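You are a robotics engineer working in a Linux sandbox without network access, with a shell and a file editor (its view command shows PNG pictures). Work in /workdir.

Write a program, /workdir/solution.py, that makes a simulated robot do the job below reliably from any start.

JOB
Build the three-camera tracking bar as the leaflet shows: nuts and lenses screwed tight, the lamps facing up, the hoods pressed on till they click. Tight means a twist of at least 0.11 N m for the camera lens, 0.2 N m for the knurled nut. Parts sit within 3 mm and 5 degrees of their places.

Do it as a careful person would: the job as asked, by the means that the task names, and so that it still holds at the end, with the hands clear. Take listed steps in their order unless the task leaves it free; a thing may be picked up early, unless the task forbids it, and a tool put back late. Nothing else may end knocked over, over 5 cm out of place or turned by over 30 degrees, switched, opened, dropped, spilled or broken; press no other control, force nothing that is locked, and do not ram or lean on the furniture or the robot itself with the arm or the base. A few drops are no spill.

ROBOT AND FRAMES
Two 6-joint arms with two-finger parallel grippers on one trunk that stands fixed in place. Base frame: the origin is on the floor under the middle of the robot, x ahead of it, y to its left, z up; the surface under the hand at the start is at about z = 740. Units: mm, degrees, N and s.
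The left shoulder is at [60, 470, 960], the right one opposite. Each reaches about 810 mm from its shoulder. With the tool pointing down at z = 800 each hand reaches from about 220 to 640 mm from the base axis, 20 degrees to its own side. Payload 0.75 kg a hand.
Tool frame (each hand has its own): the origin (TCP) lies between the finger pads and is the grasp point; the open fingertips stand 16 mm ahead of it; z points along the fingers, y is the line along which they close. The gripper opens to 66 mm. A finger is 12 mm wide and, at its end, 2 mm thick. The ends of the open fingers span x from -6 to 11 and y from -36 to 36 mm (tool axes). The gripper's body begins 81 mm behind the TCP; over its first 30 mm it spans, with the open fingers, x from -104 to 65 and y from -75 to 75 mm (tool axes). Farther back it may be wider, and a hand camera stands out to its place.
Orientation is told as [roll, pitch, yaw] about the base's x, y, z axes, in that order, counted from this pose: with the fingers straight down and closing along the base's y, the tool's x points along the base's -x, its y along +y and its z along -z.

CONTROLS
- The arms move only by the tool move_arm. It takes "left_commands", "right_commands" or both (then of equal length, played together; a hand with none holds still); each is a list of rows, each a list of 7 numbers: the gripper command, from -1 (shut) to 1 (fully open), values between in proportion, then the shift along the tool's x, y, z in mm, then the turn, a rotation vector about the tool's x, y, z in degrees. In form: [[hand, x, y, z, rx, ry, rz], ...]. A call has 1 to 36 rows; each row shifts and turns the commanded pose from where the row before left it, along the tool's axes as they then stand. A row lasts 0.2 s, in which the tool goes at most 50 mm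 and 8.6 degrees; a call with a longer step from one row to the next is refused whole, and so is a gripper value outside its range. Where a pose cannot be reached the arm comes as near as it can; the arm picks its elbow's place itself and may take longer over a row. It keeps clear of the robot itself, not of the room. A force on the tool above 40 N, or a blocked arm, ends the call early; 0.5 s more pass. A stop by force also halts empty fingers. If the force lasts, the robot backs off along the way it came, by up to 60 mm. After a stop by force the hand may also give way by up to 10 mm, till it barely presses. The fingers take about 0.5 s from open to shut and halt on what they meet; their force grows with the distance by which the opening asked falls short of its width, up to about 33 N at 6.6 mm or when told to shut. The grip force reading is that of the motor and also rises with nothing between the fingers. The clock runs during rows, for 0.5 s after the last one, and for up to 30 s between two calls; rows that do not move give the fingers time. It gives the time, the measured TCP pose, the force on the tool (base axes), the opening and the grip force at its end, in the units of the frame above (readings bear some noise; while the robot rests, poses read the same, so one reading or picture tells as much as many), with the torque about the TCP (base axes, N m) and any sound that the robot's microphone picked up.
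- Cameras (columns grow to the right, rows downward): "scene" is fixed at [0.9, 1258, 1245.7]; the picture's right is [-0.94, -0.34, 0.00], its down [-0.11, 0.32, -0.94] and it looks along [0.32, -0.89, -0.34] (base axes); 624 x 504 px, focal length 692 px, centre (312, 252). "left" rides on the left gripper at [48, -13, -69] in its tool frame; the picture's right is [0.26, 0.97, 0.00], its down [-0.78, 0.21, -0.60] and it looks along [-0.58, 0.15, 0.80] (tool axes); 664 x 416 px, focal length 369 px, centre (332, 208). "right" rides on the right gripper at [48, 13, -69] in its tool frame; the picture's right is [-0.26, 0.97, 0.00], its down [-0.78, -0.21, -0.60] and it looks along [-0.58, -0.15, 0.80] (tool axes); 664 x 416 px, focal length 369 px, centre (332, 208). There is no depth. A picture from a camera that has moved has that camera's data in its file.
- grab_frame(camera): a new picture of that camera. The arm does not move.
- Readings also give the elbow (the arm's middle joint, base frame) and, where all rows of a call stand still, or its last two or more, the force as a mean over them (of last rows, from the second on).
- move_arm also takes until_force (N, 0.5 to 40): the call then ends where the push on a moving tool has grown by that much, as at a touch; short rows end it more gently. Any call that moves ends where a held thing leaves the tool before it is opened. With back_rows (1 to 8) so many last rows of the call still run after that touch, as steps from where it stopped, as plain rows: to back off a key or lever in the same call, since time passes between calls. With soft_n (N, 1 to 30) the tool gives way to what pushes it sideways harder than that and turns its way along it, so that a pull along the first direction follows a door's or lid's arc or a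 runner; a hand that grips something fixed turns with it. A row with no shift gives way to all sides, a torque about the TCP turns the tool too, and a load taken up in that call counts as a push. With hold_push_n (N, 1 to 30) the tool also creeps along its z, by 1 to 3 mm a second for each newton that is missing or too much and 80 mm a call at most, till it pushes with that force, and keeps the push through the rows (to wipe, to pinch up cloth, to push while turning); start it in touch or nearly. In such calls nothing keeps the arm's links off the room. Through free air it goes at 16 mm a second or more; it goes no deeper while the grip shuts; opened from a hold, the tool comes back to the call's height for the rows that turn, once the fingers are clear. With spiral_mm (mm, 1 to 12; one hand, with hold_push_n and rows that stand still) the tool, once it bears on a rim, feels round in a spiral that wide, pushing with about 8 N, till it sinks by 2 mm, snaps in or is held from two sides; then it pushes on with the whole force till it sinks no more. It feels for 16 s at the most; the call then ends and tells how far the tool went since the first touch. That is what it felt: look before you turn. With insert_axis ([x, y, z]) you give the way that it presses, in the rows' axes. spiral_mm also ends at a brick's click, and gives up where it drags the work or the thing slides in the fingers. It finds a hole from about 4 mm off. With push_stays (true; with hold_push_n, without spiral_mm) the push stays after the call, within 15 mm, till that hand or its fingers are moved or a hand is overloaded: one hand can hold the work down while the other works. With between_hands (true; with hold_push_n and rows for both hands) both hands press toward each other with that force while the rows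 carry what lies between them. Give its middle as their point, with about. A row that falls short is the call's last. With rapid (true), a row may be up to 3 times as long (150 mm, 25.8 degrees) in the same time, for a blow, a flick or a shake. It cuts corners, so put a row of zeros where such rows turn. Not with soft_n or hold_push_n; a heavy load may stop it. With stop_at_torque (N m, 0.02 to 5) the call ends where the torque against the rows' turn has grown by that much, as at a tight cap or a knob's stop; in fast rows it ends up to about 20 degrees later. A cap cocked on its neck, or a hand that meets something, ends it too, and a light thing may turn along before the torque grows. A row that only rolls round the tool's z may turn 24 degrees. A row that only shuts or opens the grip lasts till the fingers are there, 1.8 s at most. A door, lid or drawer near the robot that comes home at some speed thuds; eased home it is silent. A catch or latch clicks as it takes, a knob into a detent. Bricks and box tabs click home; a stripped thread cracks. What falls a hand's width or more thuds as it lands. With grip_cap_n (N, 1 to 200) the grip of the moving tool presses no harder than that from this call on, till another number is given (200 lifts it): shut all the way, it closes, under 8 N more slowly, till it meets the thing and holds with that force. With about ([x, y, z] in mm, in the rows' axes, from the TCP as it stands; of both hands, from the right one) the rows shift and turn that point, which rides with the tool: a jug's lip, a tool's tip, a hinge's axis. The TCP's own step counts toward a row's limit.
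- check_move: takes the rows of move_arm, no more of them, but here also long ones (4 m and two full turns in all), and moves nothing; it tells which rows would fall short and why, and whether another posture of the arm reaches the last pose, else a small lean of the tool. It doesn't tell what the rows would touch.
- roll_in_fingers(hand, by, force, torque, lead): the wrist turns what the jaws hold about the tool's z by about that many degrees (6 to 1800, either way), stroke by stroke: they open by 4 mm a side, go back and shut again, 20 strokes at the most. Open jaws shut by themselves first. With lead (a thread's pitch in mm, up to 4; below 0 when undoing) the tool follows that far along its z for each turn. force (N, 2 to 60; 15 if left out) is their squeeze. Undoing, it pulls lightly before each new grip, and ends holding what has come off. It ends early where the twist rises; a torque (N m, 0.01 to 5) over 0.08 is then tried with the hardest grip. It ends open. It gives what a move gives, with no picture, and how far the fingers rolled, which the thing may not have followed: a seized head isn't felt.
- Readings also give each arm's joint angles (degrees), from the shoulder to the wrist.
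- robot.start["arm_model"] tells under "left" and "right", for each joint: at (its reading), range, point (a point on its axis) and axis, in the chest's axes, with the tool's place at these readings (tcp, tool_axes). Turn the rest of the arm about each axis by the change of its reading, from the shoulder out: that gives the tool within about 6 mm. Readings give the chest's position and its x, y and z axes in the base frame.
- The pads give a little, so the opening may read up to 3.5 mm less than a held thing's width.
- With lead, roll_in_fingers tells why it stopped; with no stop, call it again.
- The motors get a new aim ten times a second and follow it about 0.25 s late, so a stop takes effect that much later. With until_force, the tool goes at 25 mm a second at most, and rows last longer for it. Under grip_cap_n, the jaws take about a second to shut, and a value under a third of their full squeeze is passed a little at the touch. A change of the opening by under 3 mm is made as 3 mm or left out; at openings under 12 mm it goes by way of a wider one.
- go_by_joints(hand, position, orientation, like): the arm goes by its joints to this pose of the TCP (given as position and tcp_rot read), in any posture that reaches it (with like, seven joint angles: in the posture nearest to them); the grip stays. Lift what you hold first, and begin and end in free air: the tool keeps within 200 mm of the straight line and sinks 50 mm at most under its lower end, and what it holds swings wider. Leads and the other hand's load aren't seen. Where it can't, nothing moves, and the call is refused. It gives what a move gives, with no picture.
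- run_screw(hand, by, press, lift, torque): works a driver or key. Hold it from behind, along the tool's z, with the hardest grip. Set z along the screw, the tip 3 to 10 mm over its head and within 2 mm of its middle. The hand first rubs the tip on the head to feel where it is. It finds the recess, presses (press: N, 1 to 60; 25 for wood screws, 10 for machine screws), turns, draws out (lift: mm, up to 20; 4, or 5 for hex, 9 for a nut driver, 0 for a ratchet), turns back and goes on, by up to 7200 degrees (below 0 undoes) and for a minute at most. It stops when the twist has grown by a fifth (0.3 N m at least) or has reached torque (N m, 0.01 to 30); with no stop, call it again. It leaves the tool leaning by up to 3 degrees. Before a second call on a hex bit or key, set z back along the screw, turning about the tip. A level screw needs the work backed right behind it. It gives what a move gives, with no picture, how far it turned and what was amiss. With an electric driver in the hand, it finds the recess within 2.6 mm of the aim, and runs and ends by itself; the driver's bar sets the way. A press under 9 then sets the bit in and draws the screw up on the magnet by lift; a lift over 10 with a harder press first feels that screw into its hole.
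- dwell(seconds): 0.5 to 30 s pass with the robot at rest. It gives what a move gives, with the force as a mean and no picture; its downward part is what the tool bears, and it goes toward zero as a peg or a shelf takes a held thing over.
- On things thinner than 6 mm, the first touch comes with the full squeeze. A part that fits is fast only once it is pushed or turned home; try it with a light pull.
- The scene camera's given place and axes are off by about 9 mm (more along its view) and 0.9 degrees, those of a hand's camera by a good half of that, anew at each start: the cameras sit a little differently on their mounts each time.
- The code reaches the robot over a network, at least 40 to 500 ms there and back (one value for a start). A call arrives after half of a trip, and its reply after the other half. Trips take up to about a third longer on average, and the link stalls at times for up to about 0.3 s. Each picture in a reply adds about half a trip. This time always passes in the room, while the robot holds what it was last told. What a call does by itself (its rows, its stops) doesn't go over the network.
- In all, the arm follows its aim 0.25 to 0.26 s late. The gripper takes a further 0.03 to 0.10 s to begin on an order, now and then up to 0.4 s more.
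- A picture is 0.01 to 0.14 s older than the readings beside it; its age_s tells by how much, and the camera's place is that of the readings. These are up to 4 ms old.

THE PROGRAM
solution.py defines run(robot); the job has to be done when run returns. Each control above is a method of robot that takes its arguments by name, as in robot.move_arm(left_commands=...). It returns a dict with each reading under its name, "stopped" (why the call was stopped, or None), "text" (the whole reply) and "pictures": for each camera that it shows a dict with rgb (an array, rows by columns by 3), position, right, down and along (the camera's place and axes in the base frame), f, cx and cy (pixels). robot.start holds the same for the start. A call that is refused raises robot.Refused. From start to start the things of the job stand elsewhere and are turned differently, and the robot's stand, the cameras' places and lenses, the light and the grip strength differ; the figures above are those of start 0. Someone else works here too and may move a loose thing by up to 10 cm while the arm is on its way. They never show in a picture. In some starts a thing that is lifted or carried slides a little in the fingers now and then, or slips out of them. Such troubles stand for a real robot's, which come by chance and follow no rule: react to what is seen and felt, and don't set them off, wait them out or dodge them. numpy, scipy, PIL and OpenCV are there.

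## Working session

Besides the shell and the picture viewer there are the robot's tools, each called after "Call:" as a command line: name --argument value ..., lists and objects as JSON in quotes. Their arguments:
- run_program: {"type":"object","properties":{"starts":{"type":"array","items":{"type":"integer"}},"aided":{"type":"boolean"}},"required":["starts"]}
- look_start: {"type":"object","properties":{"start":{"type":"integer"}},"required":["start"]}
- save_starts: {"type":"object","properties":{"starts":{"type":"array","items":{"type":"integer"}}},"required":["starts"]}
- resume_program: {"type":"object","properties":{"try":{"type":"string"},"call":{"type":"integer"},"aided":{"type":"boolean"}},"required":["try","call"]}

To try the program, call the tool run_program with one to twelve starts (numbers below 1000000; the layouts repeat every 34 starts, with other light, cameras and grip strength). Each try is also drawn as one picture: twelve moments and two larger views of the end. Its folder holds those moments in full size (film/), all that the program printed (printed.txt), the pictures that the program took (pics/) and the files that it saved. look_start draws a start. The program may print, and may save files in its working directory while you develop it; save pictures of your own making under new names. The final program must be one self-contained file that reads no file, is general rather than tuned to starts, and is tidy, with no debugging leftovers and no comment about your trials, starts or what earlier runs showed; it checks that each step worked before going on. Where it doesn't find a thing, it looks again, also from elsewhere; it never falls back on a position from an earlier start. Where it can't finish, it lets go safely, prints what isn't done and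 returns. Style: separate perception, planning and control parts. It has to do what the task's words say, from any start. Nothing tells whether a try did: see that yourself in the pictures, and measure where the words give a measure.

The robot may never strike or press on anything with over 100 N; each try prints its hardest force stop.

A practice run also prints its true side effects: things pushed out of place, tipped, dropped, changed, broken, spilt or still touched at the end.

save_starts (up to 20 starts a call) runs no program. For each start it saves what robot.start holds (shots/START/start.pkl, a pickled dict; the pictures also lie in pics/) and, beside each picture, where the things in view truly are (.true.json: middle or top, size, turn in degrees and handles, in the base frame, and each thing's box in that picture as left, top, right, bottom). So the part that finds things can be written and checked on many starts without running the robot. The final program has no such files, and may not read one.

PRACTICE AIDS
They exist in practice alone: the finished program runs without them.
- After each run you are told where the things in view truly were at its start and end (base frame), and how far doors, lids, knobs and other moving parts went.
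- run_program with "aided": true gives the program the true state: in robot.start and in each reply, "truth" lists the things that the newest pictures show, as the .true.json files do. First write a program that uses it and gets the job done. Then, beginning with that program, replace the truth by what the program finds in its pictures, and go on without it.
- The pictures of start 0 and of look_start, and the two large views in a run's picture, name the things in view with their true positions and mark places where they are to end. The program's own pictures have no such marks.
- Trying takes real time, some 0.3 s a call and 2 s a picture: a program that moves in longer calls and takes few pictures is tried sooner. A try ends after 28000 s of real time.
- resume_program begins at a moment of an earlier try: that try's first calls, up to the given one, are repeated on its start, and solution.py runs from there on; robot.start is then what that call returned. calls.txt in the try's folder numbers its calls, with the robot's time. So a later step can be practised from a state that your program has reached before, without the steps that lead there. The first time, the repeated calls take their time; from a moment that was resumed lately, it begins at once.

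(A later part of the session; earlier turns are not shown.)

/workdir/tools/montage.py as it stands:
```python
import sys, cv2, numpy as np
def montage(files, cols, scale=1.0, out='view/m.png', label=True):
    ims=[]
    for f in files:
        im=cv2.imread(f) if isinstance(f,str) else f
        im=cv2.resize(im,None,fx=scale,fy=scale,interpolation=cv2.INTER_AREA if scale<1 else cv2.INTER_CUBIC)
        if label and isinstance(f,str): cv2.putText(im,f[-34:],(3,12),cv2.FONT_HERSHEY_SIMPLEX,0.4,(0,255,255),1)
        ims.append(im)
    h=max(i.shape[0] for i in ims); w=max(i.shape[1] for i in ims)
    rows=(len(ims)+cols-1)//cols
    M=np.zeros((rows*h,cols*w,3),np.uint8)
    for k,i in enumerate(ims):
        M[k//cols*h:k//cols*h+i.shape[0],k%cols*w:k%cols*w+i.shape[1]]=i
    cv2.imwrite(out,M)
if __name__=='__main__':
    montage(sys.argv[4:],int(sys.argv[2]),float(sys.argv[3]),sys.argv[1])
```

```bash
cd /workdir && cp -r src backup/c8b && for s in 0 3 12 22 7 17; do echo "#### $s"; tail -1 runs/033_start$s/out.txt; grep -B4 SETBACK runs/033_start$s/out.txt | grep -E "look|SETB|!!" | cut -c1-230; done
```

```text
#### 0
END calls 441 t 882 real 1287
    look 35 l camera(stale) s0.00 [404.  373.3 758. ] y51.5 t0.1 |T [460.0, 437.0, 758.0] y-34.0 t0
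  SETBACK <run_path>.Setback: the camera is not seen where it should be
    look 402 l lens(stale) s0.90 [283.5  35.3 763.5] y-99.3 t0.0 |T [284.0, 53.0, 757.0] y80.0 t0
  SETBACK <run_path>.Setback: the lens is not seen where it should be
    look 431 r chassis s0.95 [423.4 109.7 748.2] y89.4 t0.3 |T [422.0, 109.0, 770.0] y-91.0 t0 ; lens(stale) s0.68 [419.3 -49.9 802.1] y-60.1 t0.2 |T [420.0, -51.0, 801.0] y16.0 t0
  SETBACK <run_path>.Setback: the lens is not seen where it should be
    look 437 r chassis s0.95 [423.3 109.8 748.5] y89.5 t0.3 |T [422.0, 109.0, 770.0] y-91.0 t0 ; lens(stale) s0.85 [423.3 -49.2 799.8] y89.4 t0.0 |T [420.0, -51.0, 801.0] y16.0 t0
  SETBACK <run_path>.Setback: the lens is not seen where it should be
    look 441 r chassis s0.96 [423.2 109.7 748.4] y89.5 t0.3 |T [422.0, 109.0, 770.0] y-91.0 t0 ; lens(stale) s0.81 [421.8 -49.8 801.7] y89.5 t0.0 |T [420.0, -51.0, 801.0] y16.0 t0
  SETBACK <run_path>.Setback: the lens is not seen where it should be
#### 3
END calls 1014 t 2075 real 3070
    look 43 l lens(stale) s0.00 [374.3 118.8 754.3] y43.9 t89.8 |T [344.0, 74.0, 754.0] y133.0 t90
  SETBACK <run_path>.Setback: the lens is not seen where it should be
    look 471 l lens s0.97 [297.6  21.4 786.5] y-100.1 t26.9 |T [297.0, 18.0, 784.0] y67.0 t27
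    look 477 l lens(stale) s0.97 [303.2  16.1 764.9] y-98.9 t0.0 |T [304.0, 26.0, 757.0] y68.0 t0
  SETBACK <run_path>.Setback: the lens is not seen where it should be
#### 12
END calls 619 t 1132 real 1675
    look 472 r lens(stale) s0.89 [329.9   1.5 763.5] y79.6 t0.0 |T [317.0, -9.0, 757.0] y-100.0 t0
  SETBACK <run_path>.Setback: the lens is not seen where it should be
    look 605 r chassis s0.95 [431.7 -50.5 748.4] y90.2 t0.7 |T [429.0, -47.0, 770.0] y-90.0 t0 ; lens(stale) s0.69 [430.9 -51.2 801.3] y-134.9 t0.2 |T [429.0, -47.0, 801.0] y41.0 t0
  SETBACK <run_path>.Setback: the lens is not seen where it should be
    look 611 r chassis s0.97 [431.5 -51.  749.3] y90.1 t0.2 |T [429.0, -47.0, 770.0] y-90.0 t0 ; lens(stale) s0.89 [431.7 -49.9 800.2] y90.2 t0.0 |T [429.0, -47.0, 801.0] y41.0 t0
  SETBACK <run_path>.Setback: the lens is not seen where it should be
    look 613 r 
    look 615 r lens(stale) s0.81 [428.3 -51.2 802.5] y90.1 t0.0 |T [429.0, -47.0, 801.0] y41.0 t0
  SETBACK <run_path>.Setback: the lens is not seen where it should be
    look 617 r 
    look 619 r lens(stale) s0.83 [429.  -51.1 801.5] y90.1 t0.0 |T [429.0, -47.0, 801.0] y41.0 t0
  SETBACK <run_path>.Setback: the lens is not seen where it should be
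#### 22
END calls 1157 t 2744 real 4098
    look 536 r chassis s0.97 [424.9 -54.9 747.8] y89.9 t0.3 |T [428.0, -50.0, 770.0] y-90.0 t0 ; lens(stale) s0.68 [424.8 -56.  802. ] y-165.1 t0.2 |T [428.0, -51.0, 801.0] y11.0 t0
  SETBACK <run_path>.Setback: the lens is not seen where it should be
    look 568 r chassis s0.98 [424.8 -54.9 748. ] y89.9 t0.4 |T [428.0, -50.0, 770.0] y-90.0 t0 ; lens(stale) s0.87 [425.1 -56.7 799.2] y89.9 t0.1 |T [428.0, -51.0, 801.0] y11.0 t0
  SETBACK <run_path>.Setback: the lens is not seen where it should be
    look 574 r chassis s0.97 [425.  -54.9 748. ] y89.9 t0.4 |T [428.0, -50.0, 770.0] y-90.0 t0 ; lens(stale) s0.87 [425.2 -55.2 799.4] y89.9 t0.1 |T [428.0, -51.0, 801.0] y11.0 t0
  SETBACK <run_path>.Setback: the lens is not seen where it should be
    look 673 l chassis s0.89 [424.4 -55.  747.4] y89.8 t0.1 |T [427.0, -50.0, 770.0] y-90.0 t0 ; lens s0.74 [422.5 104.8 801.4] y-45.3 t0.5 |T [425.0, 111.0, 801.0] y136.0 t1
    look 677 l chassis s0.94 [423.7 -55.1 748.2] y89.8 t0.3 |T [427.0, -50.0, 770.0] y-90.0 t0 ; lens(stale) s0.74 [422.2 105.7 801.7] y-45.4 t0.5 |T [426.0, 110.0, 801.0] y136.0 t0
  SETBACK <run_path>.Setback: the lens is not seen where it should be
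    look 743 l chassis s0.89 [423.8 -55.8 747. ] y90.4 t0.7 |T [427.0, -50.0, 770.0] y-90.0 t0 ; lens s0.77 [423.6 101.6 799.6] y89.1 t0.2 |T [426.0, 110.0, 798.0] y120.0 t0
  SETBACK <run_path>.Setback: the lens is not home
    look 783 r ring s0.92 [ 528.1 -290.9  743.4] y19.5 t0.1 |T [531.0, -286.0, 745.0] y-92.0 t0
      !! 789 [] stopped in row 1 (right hand): the force on the tool passed its limit at 40 N (the readings are from
  SETBACK <run_path>.Setback: stopped in row 1 (right hand): the force on the tool passed its limit at 40 N (the readings are from after the stop); the commanded pose is now the measured one
    look 898 l chassis s0.94 [424.9 -54.9 747.6] y90.1 t0.9 |T [427.0, -50.0, 770.0] y-90.0 t0 ; ring s0.86 [423.4 104.5 793.7] y103.7 t3.4 |T [426.0, 110.0, 793.0] y-8.0 t2
  SETBACK <run_path>.Setback: the lamp ring does not go in
#### 7
END calls 508 t 1006 real 1487
    look 490 l chassis s0.94 [429.4 -41.9 746.3] y90.9 t0.9 |T [428.0, -40.0, 770.0] y-89.0 t0 ; lens(stale) s0.70 [425.  118.6 801.4] y-15.6 t0.2 |T [426.0, 120.0, 801.0] y164.0 t0
  SETBACK <run_path>.Setback: the lens is not seen where it should be
    look 496 l chassis s0.91 [429.9 -41.4 745.8] y91.0 t0.8 |T [428.0, -40.0, 770.0] y-89.0 t0 ; lens(stale) s0.82 [425.8 117.8 798.6] y90.9 t0.1 |T [426.0, 120.0, 801.0] y164.0 t0
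  SETBACK <run_path>.Setback: the lens is not seen where it should be
    look 502 l chassis s0.91 [429.5 -41.5 745.8] y91.1 t0.8 |T [428.0, -40.0, 770.0] y-89.0 t0 ; lens(stale) s0.88 [425.9 117.9 798.6] y91.0 t0.1 |T [426.0, 120.0, 801.0] y164.0 t0
  SETBACK <run_path>.Setback: the lens is not seen where it should be
    look 508 l chassis s0.94 [429.6 -42.1 746.1] y90.9 t0.9 |T [428.0, -40.0, 770.0] y-89.0 t0 ; lens(stale) s0.81 [425.4 118.  798.9] y91.0 t0.0 |T [426.0, 120.0, 801.0] y164.0 t0
  SETBACK <run_path>.Setback: the lens is not seen where it should be
#### 17
END calls 1902 t 3377 real 4958
    look 62 l camera(stale) s0.00 [314.7  36.  757.3] y60.3 t0.0 |T [366.0, 57.0, 758.0] y153.0 t0
  SETBACK <run_path>.Setback: the camera is not seen where it should be
    look 468 l lens(stale) s1.00 [305.6  15.6 762.1] y-99.3 t0.0 |T [306.0, 31.0, 757.0] y78.0 t0
  SETBACK <run_path>.Setback: the lens is not seen where it should be
    look 572 l lens(stale) s0.95 [305.7  19.3 761.6] y-100.4 t0.0 |T [305.0, 33.0, 757.0] y82.0 t0
  SETBACK <run_path>.Setback: the lens is not seen where it should be
    look 1895 r hood s0.77 [ 545.7 -320.9  781.8] y-10.0 t0.4 |T [547.0, -319.0, 782.0] y-171.0 t0
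    look 1901 r hood s0.90 [ 543.6 -319.5  757.9] y-9.9 t0.0 |T [545.0, -317.0, 758.0] y-171.0 t0
  SETBACK <run_path>.Stuck: too many tries
```

View /workdir/runs/033_start3/film.png

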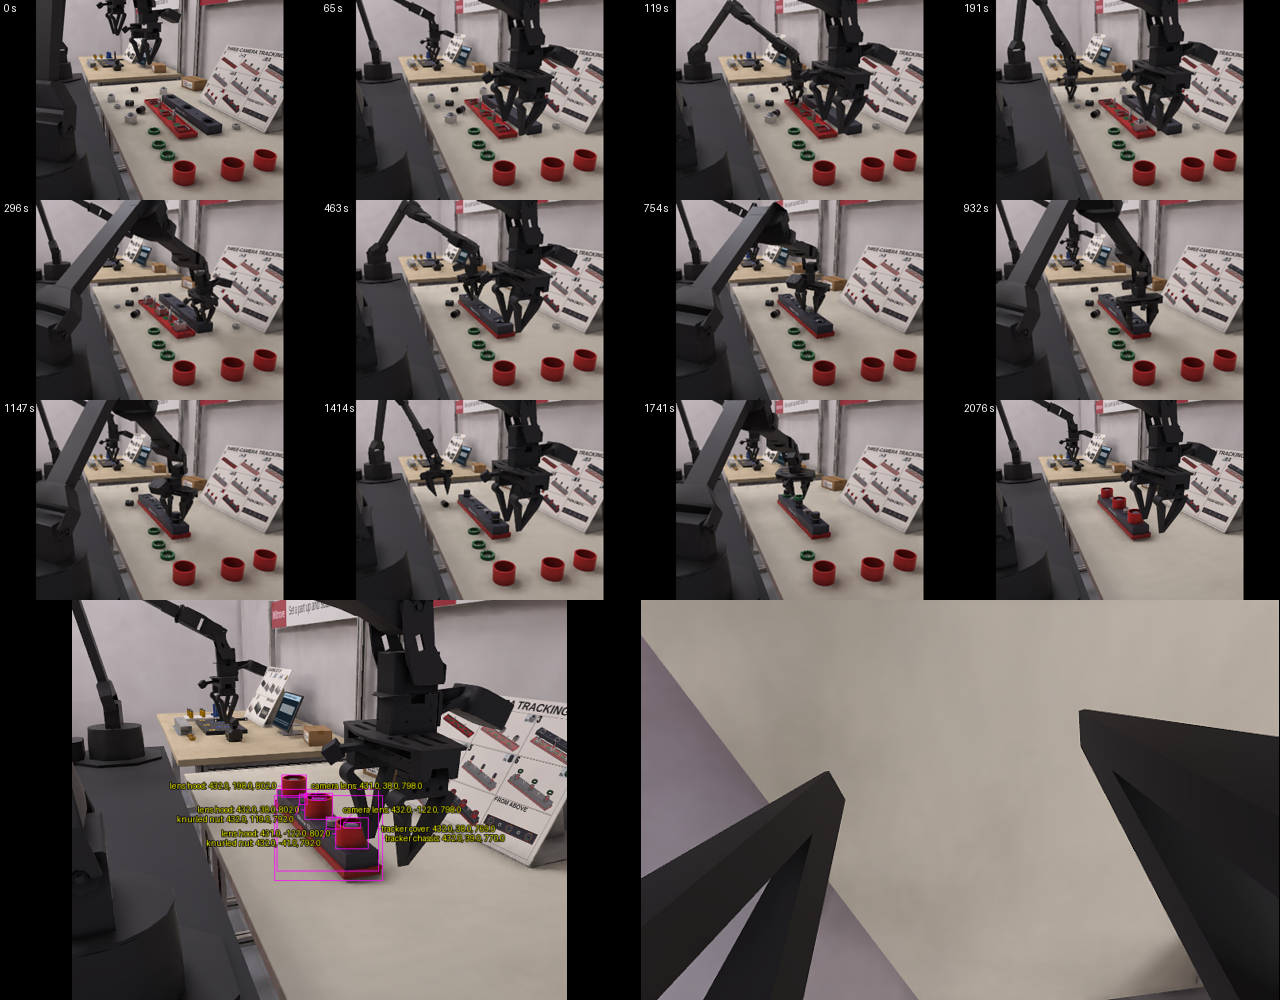

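```bash
cd /workdir && python tools/montage.py view/m.png 3 0.9 runs/033_start0/d0431.jpg runs/033_start0/d0437.jpg runs/033_start7/d0490.jpg runs/033_start7/d0496.jpg runs/033_start22/d0743.jpg runs/033_start0/d0402.jpg; grep -n "" runs/033_start22/out.txt | sed -n '/look 743/,/call 93[0-9]/p' | cut -c1-250 | grep -v settle | head -120
```

```text
452:    look 743 l chassis s0.89 [423.8 -55.8 747. ] y90.4 t0.7 |T [427.0, -50.0, 770.0] y-90.0 t0 ; lens s0.77 [423.6 101.6 799.6] y89.1 t0.2 |T [426.0, 110.0, 798.0] y120.0 t0
453:         rel [157.   -0.5  44.5] tilt 0.6 yaw 0.00 T [160.   -0.1] 41.0
454:  SETBACK <run_path>.Setback: the lens is not home
455:== call 743 t 1811 real 2513 step lens x1 missing []
456:  FASTEN lens 160.0
457:    look 745 l chassis s0.95 [425.7 -55.2 748.1] y90.0 t0.3 |T [427.0, -50.0, 770.0] y-90.0 t0 ; lens s0.67 [424.4 104.7 798.1] y90.3 t0.2 |T [426.0, 110.0, 798.0] y120.0 t0
458:         rel [159.7   1.3  41.4] tilt 0.4 yaw -0.00 T [160.    0.9] 41.0
460:      close [156.3   1.5  68.8] -> [155.8   1.1  69.3] 26.7
461:      press 3 [155.8   1.1  69.3] -> [155.9   1.   69.2] F [-1.2  0.4  7. ]
462:      !! 754 [] stopped in row 3 (left hand): the torque grew by the amount asked; the commanded pose is now the mea
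463:      stroke -147 stop True twist -0.25 [153.9   0.7  69. ] F [ 1.6 -2.5  0.2] 25.8
465:      close [160.4   3.5  68.1] -> [160.6   3.2  68.3] 26.6
466:      press 3 [160.6   3.2  68.3] -> [160.7   2.8  67.9] F [-0.1  0.5  7.8]
467:      tighten 0.35 idle [0.08 0.12 0.09 0.11 0.09 0.08 0.08 0.11 0.07] net [0.22, 0.31, 0.52] [26.6, 26.4, 26.6] [162.1   2.   67.4]
468:    look 780 l chassis s0.88 [423.5 -55.4 747.1] y90.5 t0.8 |T [427.0, -50.0, 770.0] y-90.0 t0 ; lens s0.67 [422.6 102.1 798.5] y90.2 t0.2 |T [425.0, 110.0, 798.0] y120.0 t0
469:         rel [157.2   0.   43.3] tilt 0.6 yaw 0.00 T [160.    0.7] 41.0
470:== call 780 t 1881 real 2599 step lamp ring x3 missing []
471:  MOVE right lamp ring [ 528.8 -291.5  742.5] lean 0 twist 0 yaw 19 -> down [308.  -20.  744.8] yaw 60
472:    look 783 r ring s0.92 [ 528.1 -290.9  743.4] y19.5 t0.1 |T [531.0, -286.0, 745.0] y-92.0 t0
474:      !! 789 [] stopped in row 1 (right hand): the force on the tool passed its limit at 40 N (the readings are from
475:  SETBACK <run_path>.Setback: stopped in row 1 (right hand): the force on the tool passed its limit at 40 N (the readings are from after the stop); the commanded pose is now the measured one
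476:== call 792 t 1911 real 2627 step lamp ring x3 missing []
477:  MOVE right lamp ring [ 528.1 -290.9  743.4] lean 0 twist 0 yaw 34 -> down [308.  -20.  744.8] yaw 60
478:    look 794 r ring s0.92 [ 530.1 -289.5  743.3] y19.5 t0.1 |T [533.0, -285.0, 745.0] y-92.0 t0
480:    taken open 41.3 off [-6.2 -0.   1.4] F [-9.8 -3.   4.1]
481:    look 803 r ring s0.87 [313.4 -21.6 771.9] y44.5 t2.4 |T [315.0, -17.0, 771.0] y-67.0 t2
482:      press 3 [ 34.9 113.   -0.1] -> [ 34.8 113.1  -0.5] F [-3.4 -4.9 10.2]
483:    look 809 r ring s0.87 [310.8 -20.  744.8] y43.9 t0.1 |T [312.0, -16.0, 745.0] y-68.0 t0
484:== call 809 t 1950 real 2675 step lamp ring x3 missing []
485:  MOVE left lamp ring [310.8 -20.  744.8] lean 0 twist 0 yaw -61 -> ('slot', 160.0) [423.2 105.7 790.5] yaw 0
486:    look 812 l ring s0.92 [310.4 -21.2 744.3] y43.9 t0.1 |T [312.0, -16.0, 745.0] y-68.0 t0
488:    taken open 41.3 off [-4.1  2.2  2. ] F [-2.   6.5 11.9]
489:    look 821 l chassis s0.93 [423.7 -55.  747.9] y89.9 t0.4 |T [427.0, -50.0, 770.0] y-90.0 t0 ; ring s0.85 [418.8 106.6 841.3] y103.8 t3.7 |T [421.0, 112.0, 841.0] y-8.0 t1
490:         rel [161.7   4.8  96.1] tilt 4.0 yaw -0.00 T [162.    6.2] 95.0 held [ 5.4  0.  16.3] open 41.1
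492:    look 825 l chassis s0.94 [424.1 -54.6 747.6] y90.0 t0.3 |T [427.0, -50.0, 770.0] y-90.0 t0 ; ring s0.82 [423.1 105.9 825.6] y103.7 t0.6 |T [425.0, 111.0, 825.0] y-8.0 t2
493:         rel [160.7   0.7  80.5] tilt 0.9 yaw 0.00 T [161.    2.1] 79.0 held [ 5.6 -0.  16. ] open 41.1
494:      sink True [160.7   0.7  80.5] [159.4  -0.2  78.5] [161.3  -0.4  75.2] [160.2   0.3  72.4] [160.3   0.1  69.9] F [-1.3  0.8  2.4]
495:      sink False [160.3   0.1  69.9] [160.6   0.3  59.8] [160.6   0.7  48. ] [159.8  -0.3  48. ] [159.6  -0.5  48. ] F [-3.   3.5  7.4]
496:      wiggle 1.5 -> [159.9  -0.1  47.8] F [ 4.3 -4.7  8.9]
497:      sink False [159.9  -0.1  47.8] F [ 4.3 -4.7  8.9]
498:      wiggle 2.5 -> [160.7   0.   47.8] F [-3.3  3.8  6.7]
499:      sink False [160.7   0.   47.8] [160.7  -0.1  47.7] F [-1.2  1.  10.1]
500:    look 837 l chassis s0.93 [424.3 -54.8 747.4] y90.1 t0.2 |T [427.0, -50.0, 770.0] y-90.0 t0 ; ring s0.88 [423.2 106.  792.7] y104.1 t1.3 |T [425.0, 112.0, 793.0] y-7.0 t3
501:         rel [160.8   0.8  48.1] tilt 1.5 yaw -0.00 T [162.    1.8] 46.0 held [ 5.9 -0.2 16.1] open 41.1
502:    look 840 l chassis s0.93 [423.7 -55.1 748. ] y90.0 t0.4 |T [427.0, -50.0, 770.0] y-90.0 t0 ; ring s0.82 [422.2 107.  830.6] y103.8 t0.3 |T [424.0, 113.0, 830.0] y-8.0 t3
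503:         rel [162.    1.2  85.6] tilt 0.6 yaw -0.00 T [163.    3.1] 84.0 held [ 5.6 -0.1 16. ] open 41.1
505:    look 843 l chassis s0.95 [423.7 -55.1 748.2] y89.9 t0.4 |T [427.0, -50.0, 770.0] y-90.0 t0 ; ring s0.83 [423.3 104.9 827.2] y104.1 t0.5 |T [425.0, 111.0, 827.0] y-7.0 t3
506:         rel [159.8   0.2  82.2] tilt 0.3 yaw -0.00 T [161.    2.3] 80.0 held [ 5.6 -0.1 16.1] open 41.1
507:      sink True [159.8   0.2  82.2] [158.6  -1.2  80.6] [159.5  -0.3  76.1] [159.2  -0.3  72.9] [159.1  -0.6  69.8] F [ 0.5 -0.8  2.6]
508:      sink False [159.1  -0.6  69.8] [159.1  -0.5  60.7] [159.7  -0.   49.7] [159.   -0.6  48.5] [159.   -0.6  48.5] F [-3.2  3.3  9.2]
509:      wiggle 1.5 -> [159.3  -0.3  48.5] F [-1.4  1.9  8.4]
510:      sink False [159.3  -0.3  48.5] [159.3  -0.2  48.5] F [-5.6  5.7  8.7]
511:      wiggle 2.5 -> [158.9  -0.8  48.5] F [ 0.2 -0.6  8.6]
512:      sink False [158.9  -0.8  48.5] [158.8  -0.7  48.5] [158.7  -0.8  48.6] F [-5.5  5.6 10. ]
513:    look 857 l chassis s0.92 [425.3 -55.  746.1] y90.3 t0.7 |T [427.0, -50.0, 770.0] y-90.0 t0 ; ring s0.87 [424.  103.5 793.6] y103.7 t1.8 |T [426.0, 109.0, 793.0] y-8.0 t3
514:         rel [159.    0.3  48.6] tilt 2.2 yaw 0.00 T [159.    0.1] 46.0 held [ 6.1 -0.2 15.9] open 41.1
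515:    look 860 l chassis s0.96 [424.5 -55.  747.2] y90.2 t0.5 |T [427.0, -50.0, 770.0] y-90.0 t0 ; ring s0.82 [424.5 103.1 830.7] y103.2 t0.5 |T [426.0, 109.0, 831.0] y-9.0 t3
516:         rel [158.4  -1.   85.7] tilt 0.8 yaw 0.00 T [159.    0.6] 84.0 held [ 5.6 -0.1 16.1] open 41.1
518:    look 862 l chassis s0.97 [424.4 -54.9 747.2] y90.1 t0.4 |T [427.0, -50.0, 770.0] y-90.0 t0 ; ring s0.82 [423.2 105.2 828. ] y103.6 t0.5 |T [425.0, 111.0, 828.0] y-8.0 t3
519:         rel [160.4   0.5  83. ] tilt 0.5 yaw -0.00 T [161.    1.8] 81.0 held [ 5.6 -0.1 16. ] open 41.1
520:      sink True [160.4   0.5  83. ] [159.1  -0.6  83.3] [161.3  -0.1  80.1] [161.2  -0.3  77.3] [160.7  -0.4  75.2] [161.    0.6  71.5] F [ 1.3 -2.   3.5]
521:      sink False [161.    0.6  71.5] F [ 1.3 -2.   3.5]
522:      wiggle 1.5 -> [161.8   1.5  68.1] F [-0.2 -0.1  1.5]
523:      sink False [161.8   1.5  68.1] [160.9   1.   64.2] [160.8   0.8  55.6] [160.8   0.6  51.6] [160.9   0.6  48.5] F [ 1.  -0.8  5. ]
524:      wiggle 2.5 -> [160.6   0.1  48.4] F [-1.   2.7  5. ]
525:      sink False [160.6   0.1  48.4] [160.7   0.1  48.4] F [-3.4  4.   8. ]
526:    look 875 l chassis s0.92 [424.7 -54.8 747.1] y90.2 t0.4 |T [427.0, -50.0, 770.0] y-90.0 t0 ; ring s0.84 [423.2 105.6 793.2] y104.1 t0.4 |T [425.0, 111.0, 793.0] y-8.0 t4
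527:         rel [160.4   0.8  48.4] tilt 0.9 yaw 0.00 T [161.    1.5] 46.0 held [ 5.9 -0.2 16.3] open 41.1
528:    look 878 l chassis s0.98 [424.1 -55.1 748. ] y90.0 t0.4 |T [427.0, -50.0, 770.0] y-90.0 t0 ; ring s0.81 [423.8 106.4 832.4] y104.6 t0.8 |T [426.0, 112.0, 832.0] y-7.0 t4
529:         rel [161.3  -0.5  87.5] tilt 0.5 yaw 0.00 T [162.    0.9] 85.0 held [ 5.6 -0.2 16. ] open 41.1
531:    look 884 l chassis s0.98 [423.7 -55.1 748. ] y90.0 t0.4 |T [427.0, -50.0, 770.0] y-90.0 t0 ; ring s0.81 [423.4 104.6 827. ] y104.0 t0.1 |T [426.0, 110.0, 827.0] y-8.0 t3
532:         rel [159.6  -0.1  82. ] tilt 0.4 yaw -0.00 T [160.    1.1] 80.0 held [ 5.6 -0.1 16.1] open 41.1
533:      sink True [159.6  -0.1  82. ] [159.6  -0.8  80.3] [161.    0.3  76.7] [160.6   0.1  73.5] [160.6   0.   70.5] F [-4.6  3.   2.2]
534:      sink False [160.6   0.   70.5] [161.    0.5  60.6] [160.3  -0.   50.8] [160.5   0.2  48.4] [160.3  -0.6  48.4] F [-4.8  4.5  9. ]
535:      wiggle 1.5 -> [160.3  -0.7  48.4] F [-0.3  1.5  7.4]
536:      sink False [160.3  -0.7  48.4] [160.3  -0.7  48.4] F [-5.4  6.1  7.6]
537:      wiggle 2.5 -> [160.   -0.2  48.2] F [-2.3  2.1  6.6]
538:      sink False [160.   -0.2  48.2] [159.9  -0.1  48.4] [159.9  -0.2  48.4] F [-2.3  2.4  9.9]
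539:    look 898 l chassis s0.94 [424.9 -54.9 747.6] y90.1 t0.9 |T [427.0, -50.0, 770.0] y-90.0 t0 ; ring s0.86 [423.4 104.5 793.7] y103.7 t3.4 |T [426.0, 110.0, 793.0] y-8.0 t2
540:         rel [159.6   1.   48.6] tilt 4.3 yaw -0.00 T [160.    0.8] 47.0 held [ 6.1 -0.3 16. ] open 41.1
541:  SETBACK <run_path>.Setback: the lamp ring does not go in
542:== call 901 t 2158 real 3073 step lamp ring x3 missing []
543:    look 903 l ring s0.94 [317.  -20.7 775.6] y42.7 t1.8 |T [319.0, -16.0, 776.0] y-76.0 t2
544:      press 3 [ 36.  110.9   0.6] -> [ 35.8 111.5   0.5] F [-3.9  6.   7.1]
545:    look 909 l ring s0.90 [313.  -22.6 744.4] y44.2 t0.1 |T [315.0, -17.0, 745.0] y-76.0 t0
546:== call 909 t 2177 real 3100 step lamp ring x3 missing []
547:  MOVE left lamp ring [313.  -22.6 744.4] lean 0 twist 0 yaw -76 -> ('slot', 160.0) [423.2 105.6 789.8] yaw -0
548:    look 911 l ring s0.90 [313.2 -23.1 743.9] y44.2 t0.1 |T [315.0, -17.0, 745.0] y-76.0 t0
550:    taken open 41.4 off [-0.5 -0.7 -0. ] F [ 3.2 -5.3  3.4]
551:    look 917 l chassis s0.84 [423.4 -54.9 748.8] y89.9 t0.3 |T [427.0, -50.0, 770.0] y-90.0 t0 ; ring s0.83 [421.2 104.1 845.3] y119.7 t3.0 |T [423.0, 109.0, 845.0] y-1.0 t1
552:         rel [158.6   2.4  99.9] tilt 3.1 yaw 0.00 T [159.    4.4] 99.0 held [ 6.1  0.  18.3] open 41.4
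554:    look 919 l chassis s0.93 [423.5 -55.1 748.7] y89.8 t0.4 |T [427.0, -50.0, 770.0] y-90.0 t0 ; ring s0.85 [423.1 105.4 829.5] y120.2 t0.8 |T [425.0, 111.0, 829.0] y0.0 t2
555:         rel [160.1   0.4  84.3] tilt 0.8 yaw 0.00 T [161.    2.5] 83.0 held [ 6.  -0.  18.3] open 41.4
556:      sink True [160.1   0.4  84.3] [159.9   0.3  83. ] [159.2  -0.6  80. ] [160.7   1.   75.6] [160.8   1.1  70.7] F [-0.4 -0.1  1.9]
557:      sink True [160.8   1.1  70.7] [160.    0.1  60.6] [160.1   0.3  50.5] [159.6  -0.2  45.5] F [ 0.2 -0.5  4.9]
558:      press 4 [159.6  -0.2  45.5] -> [160.1   0.2  45.4] F [ 1.5 -1.6  8.8]
559:    look 928 l chassis s0.94 [425.  -55.1 747.6] y90.5 t0.5 |T [427.0, -50.0, 770.0] y-90.0 t0 ; ring s0.91 [423.4 105.2 791.2] y120.1 t2.1 |T [425.0, 111.0, 790.0] y0.0 t2
560:         rel [160.3   0.1  46.1] tilt 2.5 yaw 0.00 T [161.    0.7] 44.0 held [ 6.2  0.1 17.8] open 41.4
561:    look 932 l chassis s0.93 [424.5 -54.8 747.7] y90.3 t0.6 |T [427.0, -50.0, 770.0] y-90.0 t0 ; ring s0.93 [423.5 105.1 790.4] y120.2 t0.1 |T [426.0, 111.0, 789.0] y0.0 t0
562:         rel [159.9  -0.2  45.4] tilt 0.8 yaw 0.00 T [161.    0.2] 44.0
563:== call 932 t 2227 real 3176 step lamp ring x3 missing []
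```

View /workdir/view/m.png

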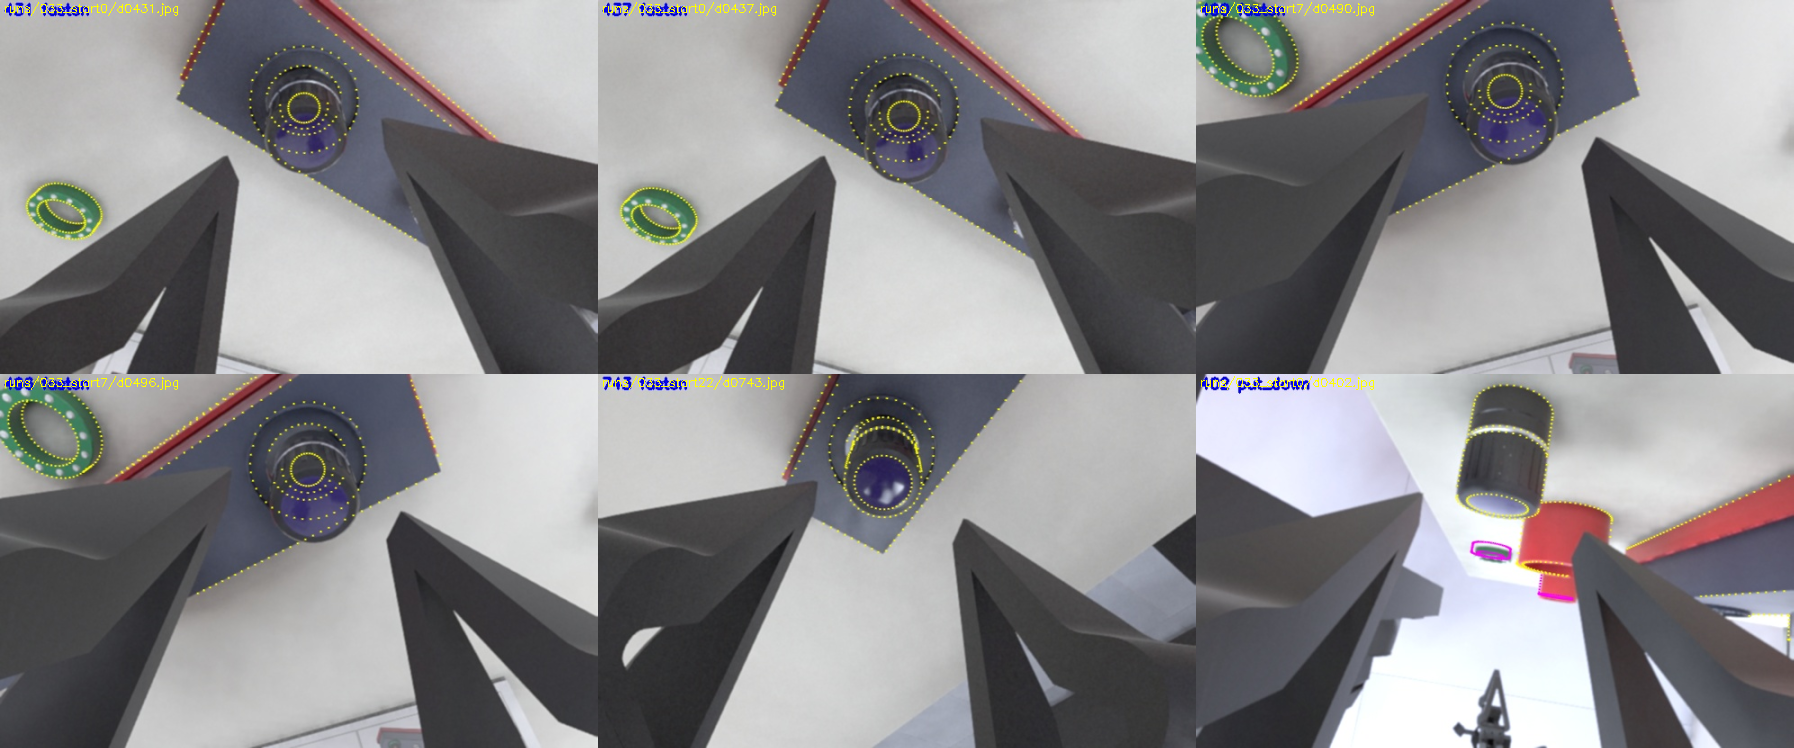

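```bash
cd /workdir && awk '$1>=781 && $1<=821' runs/033_start22/joints.txt | cut -c1-220 | sed 's/  */ /g'; grep -h -B2 "taken" runs/033_start{3,22}/out.txt | grep -A2 -E "look.* (ring|hood)" | cut -c1-200 | grep -v "^--"
```

```text
781 l travel.park.go n17 q [ 4.23 -11.38 128.49 -2.27 62.41 2.86] lead [ 0.32 0.15 -0.18 -1.36 0.65 0.77] p [329.6 449.2 931.2] F [ 5.3 -2.5 0.4] o 46.6
782 r take.travel.go n15 q [19.24 40.66 78.86 3.75 59.67 3.38] lead [ 0.73 1.04 -0.74 0.67 0.32 -0.55] p [ 530.1 -297.2 801.1] F [-0.4 -0.8 2.9] o 65.9
784 r make.make.take n12 q [19.63 45.78 78.81 4.61 55.09 2.73] lead [ 0.42 0.54 0.06 -0.03 -0.46 0.19] p [ 528.1 -291.5 756.4] F [-0.3 -0.7 5.6] o 57.9
785 r make.take.settle n4 q [19.61 45.82 78.75 4.73 55.1 2.54] lead [ 0.35 0.5 0.11 0.1 -0.95 0.32] p [ 528.2 -291.4 756.3] F [-7.4 -4.2 10.5] o 57.8
786 r make.take.settle n4 q [19.6 45.71 78.98 4.72 54.78 2.61] lead [ 0.34 0.61 -0.11 0.19 -0.58 0.16] p [ 528.3 -291.4 756.3] F [-6.9 -4.7 12.2] o 57.6
787 r make.take.settle n4 q [19.55 45.64 79.19 5.06 54.17 3.22] lead [ 0.39 0.68 -0.32 -0.14 -0.27 -0.45] p [ 529.1 -290.6 756. ] F [-4.2 -2.8 14.9] o 58.2
788 r make.take.settle n4 q [19.54 45.53 79.43 5.05 53.83 3.5 ] lead [ 0.33 0.74 -0.56 -0.08 -0.29 -0.97] p [ 529.1 -290.6 756. ] F [-12.7 -5.1 16.9] o 58.1
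789 r make.take.close n5 q [19.69 45.66 79.03 4.5 53.26 3.03] lead [0.18 0.49 0.03 0.47 0.53 0.37] p [ 533. -289.5 756.5] F [4.4 2.2 0. ] o 41.1
790 r recover.let_go.relax n2 q [19.62 45.56 79.19 5. 53.36 3.17] lead [ 0.07 0.1 -0.16 -0.5 -0.09 -0.14] p [ 531.8 -289.1 756.7] F [5.1 1.9 1. ] o 41.0
791 r recover.let_go.open_to n3 q [19.62 45.57 79.17 4.87 53.37 3.15] lead [ 0.07 0.09 -0.14 -0.38 -0.11 -0.11] p [ 531.9 -289.4 756.6] F [3.5 1.1 0.6] o 57.0
792 r recover.let_go.glide n7 q [19.59 41.08 78.82 5.15 59.19 3.2 ] lead [ 0.07 -1.07 -0.38 -0.37 -0.48 -0.14] p [ 528.2 -290.1 797.6] F [ 1. 0.4 -5.4] o 57.0
793 r take.travel.go n14 q [ 19.7 40.38 78.32 4.45 59.61 -11.64] lead [ 0.46 1.13 -0.05 -0.04 0.41 -0.33] p [ 531.9 -290. 806. ] F [ 0. -1.4 2.3] o 65.9
795 r make.make.take n13 q [ 20.05 45.93 78.51 4.61 54.9 -12.1 ] lead [ 0.18 0.79 -0.42 -0.05 0.11 0.2 ] p [ 528.7 -287.4 756.4] F [-2.2 -0.1 5.5] o 57.9
796 r make.take.settle n4 q [ 20.12 45.95 78.47 4.37 54.87 -11.99] lead [ 0.11 0.6 -0.33 -0.34 -0.96 0.59] p [ 529. -287.4 756.3] F [-3.8 -2.2 9.6] o 58.2
797 r make.take.settle n4 q [ 20.23 45.98 78.4 3.98 54.94 -11.55] lead [ 0. 0.57 -0.26 -0.17 -1. 0.33] p [ 529.1 -287.5 756.4] F [-4.9 -3. 12.9] o 58.6
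798 r make.take.settle n4 q [ 20.33 45.91 78.51 3.65 54.75 -11.36] lead [-0.1 0.64 -0.36 -0.18 -0.71 0.47] p [ 529.4 -287.5 756.5] F [-12.1 -5.2 14.5] o 58.7
799 r make.take.settle n4 q [ 20.25 45.97 78.43 3.83 54.48 -11.17] lead [-0.61 0.72 -0.94 0.6 0.55 -0.67] p [ 530.6 -287.2 756.4] F [-17. -5.9 14.1] o 58.6
800 r make.take.close n5 q [ 20.13 46.17 77.93 4.23 52.87 -10.69] lead [-0.22 0.42 0.13 -0.31 1.64 -0.57] p [ 538.1 -284.1 756.9] F [-9.8 -3. 4.1] o 41.3
801 r make.make.glide n7 q [ 19.99 43.19 77.89 4.24 53.97 -10.46] lead [-0.07 -0.91 -0.55 -0.08 2.44 -0.36] p [ 544.4 -283. 783.7] F [ 3.9 1.6 -4.4] o 41.3
802 r put_down.travel.go n23 q [59.63 45.52 73.19 3.6 60.41 3.19] lead [ 0.62 0.18 1.03 0.98 -0.51 -0.42] p [315. -18.7 783.8] F [0.1 1. 2.7] o 41.3
804 r make.put_down.glide n10 q [59.85 48.28 73.34 4.16 57.26 3.23] lead [ 0.43 0.68 0.32 0.41 -0.06 -0.64] p [312.2 -16.1 758.1] F [0.5 1.5 5.5] o 41.3
805 r put_down.press.ease_to n5 q [59.84 48.31 73.37 4.16 57.2 3.22] lead [0.01 1.02 0.56 0. 0.05 0.01] p [312.2 -16.2 757.7] F [-3.4 -4.9 10.2] o 41.3
806 r put_down.let_go.relax n2 q [59.86 48.4 73.09 4.05 57.66 3.62] lead [-0.01 -0.1 0.27 0.11 -0.46 -0.4 ] p [312.3 -16.5 758. ] F [-4.7 -8.9 2.5] o 41.3
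807 r put_down.let_go.open_to n3 q [59.84 48.46 73.02 3.81 57.58 3.94] lead [ 0. -0.15 0.34 0.36 -0.38 -0.71] p [313.3 -16.5 757.9] F [-1.9 -2.4 3.3] o 57.3
808 r put_down.let_go.glide n7 q [59.89 44.86 71.98 3.7 62.99 4.45] lead [ 0.33 -1.63 -0.02 0.22 -0.08 -0.63] p [312.8 -17.4 795.3] F [ 1. 2.1 -3.8] o 57.3
810 r travel.park.go n21 q [ 2.01 -11.29 128.3 6.55 61.68 3.85] lead [ 0.71 0.02 -0.23 -1.97 0.1 2.04] p [ 327.3 -448.7 930.3] F [5.8 1.5 0.8] o 57.3
811 l take.travel.go n22 q [63.38 51.77 59.7 -4.43 71.04 1.7 ] lead [ 0.51 -0.2 -0.79 0.79 -0.14 -0.51] p [312.5 -13.1 791.3] F [-5.5 11.5 2. ] o 65.9
813 l make.make.take n13 q [63.54 55.55 59.18 -3.6 66.62 1.05] lead [ 0.44 0.51 0.14 0.13 -0.62 0.24] p [311.5 -20.4 757.2] F [ 2.7 -3.7 11.3] o 57.8
814 l make.take.settle n4 q [63.52 55.59 59.11 -3.49 66.64 0.99] lead [ 0.35 0.47 0.2 0.28 -0.95 0.25] p [311.4 -20.6 757.1] F [-3. 9.3 13.3] o 57.4
815 l make.take.settle n4 q [63.45 55.56 59.22 -3.28 66.46 0.74] lead [ 0.41 0.51 0.1 0.13 -0.71 0.45] p [311.5 -20.7 757. ] F [-6.3 14.7 14. ] o 57.4
816 l make.take.settle n4 q [63.44 55.58 59.19 -3.18 65.63 2.03] lead [ 0.33 0.48 0.12 0.25 -0.02 -1.03] p [312.6 -23.5 756.8] F [-5.3 9.9 14.9] o 58.2
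817 l make.take.settle n4 q [63.41 55.6 59.16 -3.07 65.64 1.96] lead [ 0.36 0.46 0.16 0.18 -0.15 -0.97] p [312.6 -23.6 756.8] F [-7.7 16. 16.9] o 58.2
818 l make.take.close n5 q [63.12 55.45 59.37 -2.66 64.22 0.75] lead [ 0.63 0.61 -0.05 -0.33 1.39 1.11] p [316. -26.7 757.3] F [-2. 6.5 11.9] o 41.3
819 l make.make.glide n7 q [63.14 52.97 59.69 -2.04 64.54 -0.41] lead [ 0.3 -1.09 -0.99 -0.72 2.96 1.31] p [316.6 -32.5 780. ] F [ 6.1 -10.3 -3.7] o 41.1
820 l make.insert.go n21 q [45.37 38.76 71.92 -2.85 69.98 43.87] lead [-0.35 0.78 0.09 -0.42 -0.13 0.3 ] p [424.3 106.2 852.9] F [ 1.2 -1. 1.3] o 41.1
    look 789 l ring s0.88 [366.3 -88.7 745.3] y6.9 t0.3 |T [364.0, -93.0, 745.0] y-179.0 t0
      settle 0 calls [ 0.8 -0.1  0.4]
    taken open 41.2 off [-1.7  0.4  0.6] F [-6.8 14.6  3.7]
    look 815 r ring s0.84 [ 349.3 -187.1  744.3] y6.2 t0.2 |T [345.0, -193.0, 745.0] y98.0 t0
      settle 1 calls [-0.5  0.4 -0.3]
    taken open 41.5 off [-1.4 -0.1  0.4] F [-3.1 -1.7  2.4]
    look 866 r ring s0.91 [ 349.9 -258.5  744.5] y1.2 t0.1 |T [346.0, -263.0, 745.0] y83.0 t0
      settle 3 calls [ 0.7 -0.4 -1.6]
    taken open 41.2 off [-1.  -0.2  1. ] F [-1.8 -0.6  0.4]
    look 892 r hood s0.94 [ 348.1 -368.8  758.5] y-1.7 t0.2 |T [343.0, -373.0, 758.0] y11.0 t0
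      settle 2 calls [ 0.5 -0.4 -1.7]
    taken open 53.9 off [-0.7 -0.3  1.8] F [1.9 1.6 1.4]
    look 908 l hood s0.94 [299.9 -22.6 759.7] y45.0 t0.3 |T [299.0, -26.0, 758.0] y58.0 t0
      settle 3 calls [ 0.1  0.8 -1.1]
    taken open 53.6 off [-2.2  0.2 -1.3] F [  7.9 -12.9   0.6]
    look 943 r hood s0.98 [ 469.3 -393.6  757.9] y-7.2 t0.4 |T [463.0, -399.0, 758.0] y-76.0 t0
      settle 1 calls [ 0.4 -0.3 -2.2]
    taken open 53.6 off [-0.6 -0.1  2.3] F [-5.9  0.1  1.6]
    look 980 r hood s0.95 [ 574.6 -384.7  758.1] y-8.6 t0.3 |T [569.0, -392.0, 758.0] y172.0 t0
      settle 1 calls [-0.4  0.3  0.3]
    taken open 53.3 off [ 2.9  0.  -0.1] F [-9.2 -1.4  4.4]
    look 794 r ring s0.92 [ 530.1 -289.5  743.3] y19.5 t0.1 |T [533.0, -285.0, 745.0] y-92.0 t0
      settle 4 calls [-2.4  0.4 -1.9]
    taken open 41.3 off [-6.2 -0.   1.4] F [-9.8 -3.   4.1]
    look 812 l ring s0.92 [310.4 -21.2 744.3] y43.9 t0.1 |T [312.0, -16.0, 745.0] y-68.0 t0
      settle 4 calls [ 0.5  0.6 -2.5]
    taken open 41.3 off [-4.1  2.2  2. ] F [-2.   6.5 11.9]
    look 911 l ring s0.90 [313.2 -23.1 743.9] y44.2 t0.1 |T [315.0, -17.0, 745.0] y-76.0 t0
      settle 1 calls [-0.4 -0.7  0.3]
    taken open 41.4 off [-0.5 -0.7 -0. ] F [ 3.2 -5.3  3.4]
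    look 935 r ring s0.92 [ 498.1 -539.7  743.2] y-10.3 t0.1 |T [502.0, -535.0, 745.0] y-36.0 t0
      settle 4 calls [ 0.9 -0.2 -1.1]
    taken open 41.4 off [-0.  -0.9  0.7] F [1.1 0.2 0. ]
    look 964 r ring s0.94 [ 616.7 -385.4  742.6] y-0.4 t0.1 |T [620.0, -380.0, 745.0] y-147.0 t0
      settle 0 calls [-0.7  0.6 -1.7]
    taken open 40.6 off [-0.6  2.3  1.8] F [-5.1 -1.3  3.6]
    look 1035 r hood s0.98 [ 307.4 -151.5  758.5] y6.8 t0.2 |T [310.0, -147.0, 758.0] y110.0 t0
      settle 1 calls [ 0.  -0.3 -1.5]
    taken open 53.1 off [ 0.2 -0.3  1.6] F [-1.7 -0.3  2.7]
    look 1050 l hood s0.96 [264.2 -38.4 758.6] y14.9 t0.2 |T [266.0, -34.0, 758.0] y118.0 t0
      settle 3 calls [-0.1 -0.5  0.3]
    taken open 53.1 off [-1.  -0.3 -0.8] F [ 0.3  1.3 -0.3]
    look 1084 r hood s0.97 [ 305.7 -340.   757.6] y2.4 t0.2 |T [309.0, -336.0, 758.0] y20.0 t0
      settle 2 calls [0.7 0.7 0.1]
    taken open 53.1 off [-1.4  0.2 -0.4] F [0.4 0.4 0. ]
    look 1119 r hood s0.97 [ 497.1 -452.6  757.5] y3.5 t0.3 |T [501.0, -448.0, 758.0] y-77.0 t0
      settle 3 calls [-0.   0.5  0.2]
    taken open 53.1 off [-1.1  0.1 -1.1] F [ 2.8  0.3 -0.4]
```

```bash
cd /workdir && grep -E "MOVE|FASTEN|SETB" runs/033_start17/out.txt | cut -c1-170 | sed -n '14,60p'
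```

```text
  MOVE right lens [309.8  33.2 757.4] lean 0 twist 0 yaw 60 -> ('slot', -160.0) [ 425.7 -197.6  802.1] yaw -0
  FASTEN lens -160.0
  MOVE left lens [607.1 284.3 753.5] lean -20 twist 0 yaw -107 -> down [306.2  20.  760.7] yaw -100
  SETBACK <run_path>.Setback: the lens is not seen where it should be
  MOVE right lens [308.5  34.9 757.4] lean 0 twist 0 yaw 58 -> ('slot', 0.0) [434.7 -31.2 800.1] yaw -0
  FASTEN lens 0.0
  MOVE right hood [ 322.1 -203.3  759.2] lean 0 twist 0 yaw 45 -> down [ 546.2 -320.   757.2] yaw 20
  MOVE right hood [ 544.5 -319.5  758.1] lean 0 twist 0 yaw 21 -> down [ 591.2 -360.   757.2] yaw 20
  MOVE right hood [ 589.7 -359.4  757.9] lean 0 twist 0 yaw 5 -> down [ 606.2 -420.   757.2] yaw 0
  MOVE right hood [ 392.8 -324.8  759.2] lean 0 twist 0 yaw 31 -> down [ 471.2 -320.   757.2] yaw 20
  MOVE right hood [ 467.6 -320.6  758. ] lean 0 twist 0 yaw 20 -> down [ 411.2 -340.   757.2] yaw 20
  MOVE right hood [ 410.2 -339.   758. ] lean 0 twist 0 yaw 20 -> down [ 471.2 -320.   757.2] yaw 20
  MOVE right hood [ 471.5 -320.1  758. ] lean 0 twist 0 yaw 20 -> down [ 426.2 -360.   757.2] yaw 20
  MOVE right hood [ 424.3 -361.   757.9] lean 0 twist 0 yaw 20 -> down [ 486.2 -320.   757.2] yaw 20
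  MOVE right hood [ 489.  -319.1  757.9] lean 0 twist 0 yaw 19 -> down [ 426.2 -340.   757.2] yaw 20
  MOVE right hood [ 425.5 -340.9  757.8] lean 0 twist 0 yaw 20 -> down [ 486.2 -320.   757.2] yaw 20
  MOVE right hood [ 485.4 -320.4  758.1] lean 0 twist 0 yaw 20 -> down [ 546.2 -320.   757.2] yaw 20
  MOVE right hood [ 545.8 -320.3  758. ] lean 0 twist 0 yaw 20 -> down [ 486.2 -320.   757.2] yaw 20
  MOVE right hood [ 484.2 -320.1  757.9] lean 0 twist 0 yaw 19 -> down [ 426.2 -340.   757.2] yaw 20
  MOVE right hood [ 424.8 -339.2  758. ] lean 0 twist 0 yaw 21 -> down [ 486.2 -320.   757.2] yaw 20
  MOVE right hood [ 488.  -320.3  757.8] lean 0 twist 0 yaw 20 -> down [ 426.2 -340.   757.2] yaw 20
  MOVE right hood [ 424.2 -340.9  757.9] lean 0 twist 0 yaw 20 -> down [ 486.2 -320.   757.2] yaw 20
  MOVE right hood [ 485.5 -320.2  757.9] lean 0 twist 0 yaw 20 -> down [ 546.2 -320.   757.2] yaw 20
  MOVE right hood [ 544.9 -321.   758. ] lean 0 twist 0 yaw 20 -> down [ 441.2 -340.   757.2] yaw 20
  MOVE right hood [ 441.1 -339.5  757.9] lean 0 twist 0 yaw 20 -> down [ 546.2 -320.   757.2] yaw 20
  MOVE right hood [ 547.  -319.7  758. ] lean 0 twist 0 yaw 20 -> down [ 486.2 -320.   757.2] yaw 20
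  MOVE right hood [ 486.2 -320.4  758.1] lean 0 twist 0 yaw 20 -> down [ 546.2 -320.   757.2] yaw 20
  MOVE right hood [ 546.3 -321.4  758. ] lean 0 twist 0 yaw 20 -> down [ 486.2 -320.   757.2] yaw 20
  MOVE right hood [ 485.3 -320.1  758. ] lean 0 twist 0 yaw 20 -> down [ 546.2 -320.   757.2] yaw 20
  MOVE right hood [ 548.  -319.3  757.7] lean 0 twist 0 yaw 20 -> down [ 486.2 -320.   757.2] yaw 20
  MOVE right hood [ 484.4 -320.5  758. ] lean 0 twist 0 yaw 20 -> down [ 426.2 -340.   757.2] yaw 20
  MOVE right hood [ 424.9 -341.   757.8] lean 0 twist 0 yaw 20 -> down [ 486.2 -320.   757.2] yaw 20
  MOVE right hood [ 486.4 -320.   758. ] lean 0 twist 0 yaw 20 -> down [ 546.2 -320.   757.2] yaw 20
  MOVE right hood [ 545.9 -320.1  757.9] lean 0 twist 0 yaw 20 -> down [ 486.2 -320.   757.2] yaw 20
  MOVE right hood [ 483.8 -321.   757.9] lean 0 twist 0 yaw 20 -> down [ 426.2 -340.   757.2] yaw 20
  MOVE right hood [ 426.7 -339.4  757.8] lean 0 twist 0 yaw 20 -> down [ 486.2 -320.   757.2] yaw 20
  MOVE right hood [ 486.4 -319.3  757.9] lean 0 twist 0 yaw 20 -> down [ 546.2 -320.   757.2] yaw 20
  MOVE right hood [ 545.4 -319.5  757.8] lean 0 twist 0 yaw 20 -> down [ 486.2 -320.   757.2] yaw 20
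  MOVE right hood [ 484.3 -320.3  758.2] lean 0 twist 0 yaw 20 -> down [ 426.2 -340.   757.2] yaw 20
  MOVE right hood [ 427.  -340.1  758. ] lean 0 twist 0 yaw 20 -> down [ 486.2 -320.   757.2] yaw 20
  MOVE right hood [ 485.  -319.4  758. ] lean 0 twist 0 yaw 20 -> down [ 546.2 -320.   757.2] yaw 20
  MOVE right hood [ 545.  -320.2  758.1] lean 0 twist 0 yaw 20 -> down [ 441.2 -340.   757.2] yaw 20
  MOVE right hood [ 439.6 -339.9  758. ] lean 0 twist 0 yaw 20 -> down [ 546.2 -320.   757.2] yaw 20
  MOVE right hood [ 547.5 -319.5  757.9] lean 0 twist 0 yaw 20 -> down [ 486.2 -320.   757.2] yaw 20
  MOVE right hood [ 484.3 -321.   757.9] lean 0 twist 0 yaw 20 -> down [ 426.2 -340.   757.2] yaw 20
  MOVE right hood [ 425.1 -339.2  757.7] lean 0 twist 0 yaw 20 -> down [ 486.2 -320.   757.2] yaw 20
  MOVE right hood [ 484.3 -319.7  757.9] lean 0 twist 0 yaw 20 -> down [ 426.2 -340.   757.2] yaw 20
```

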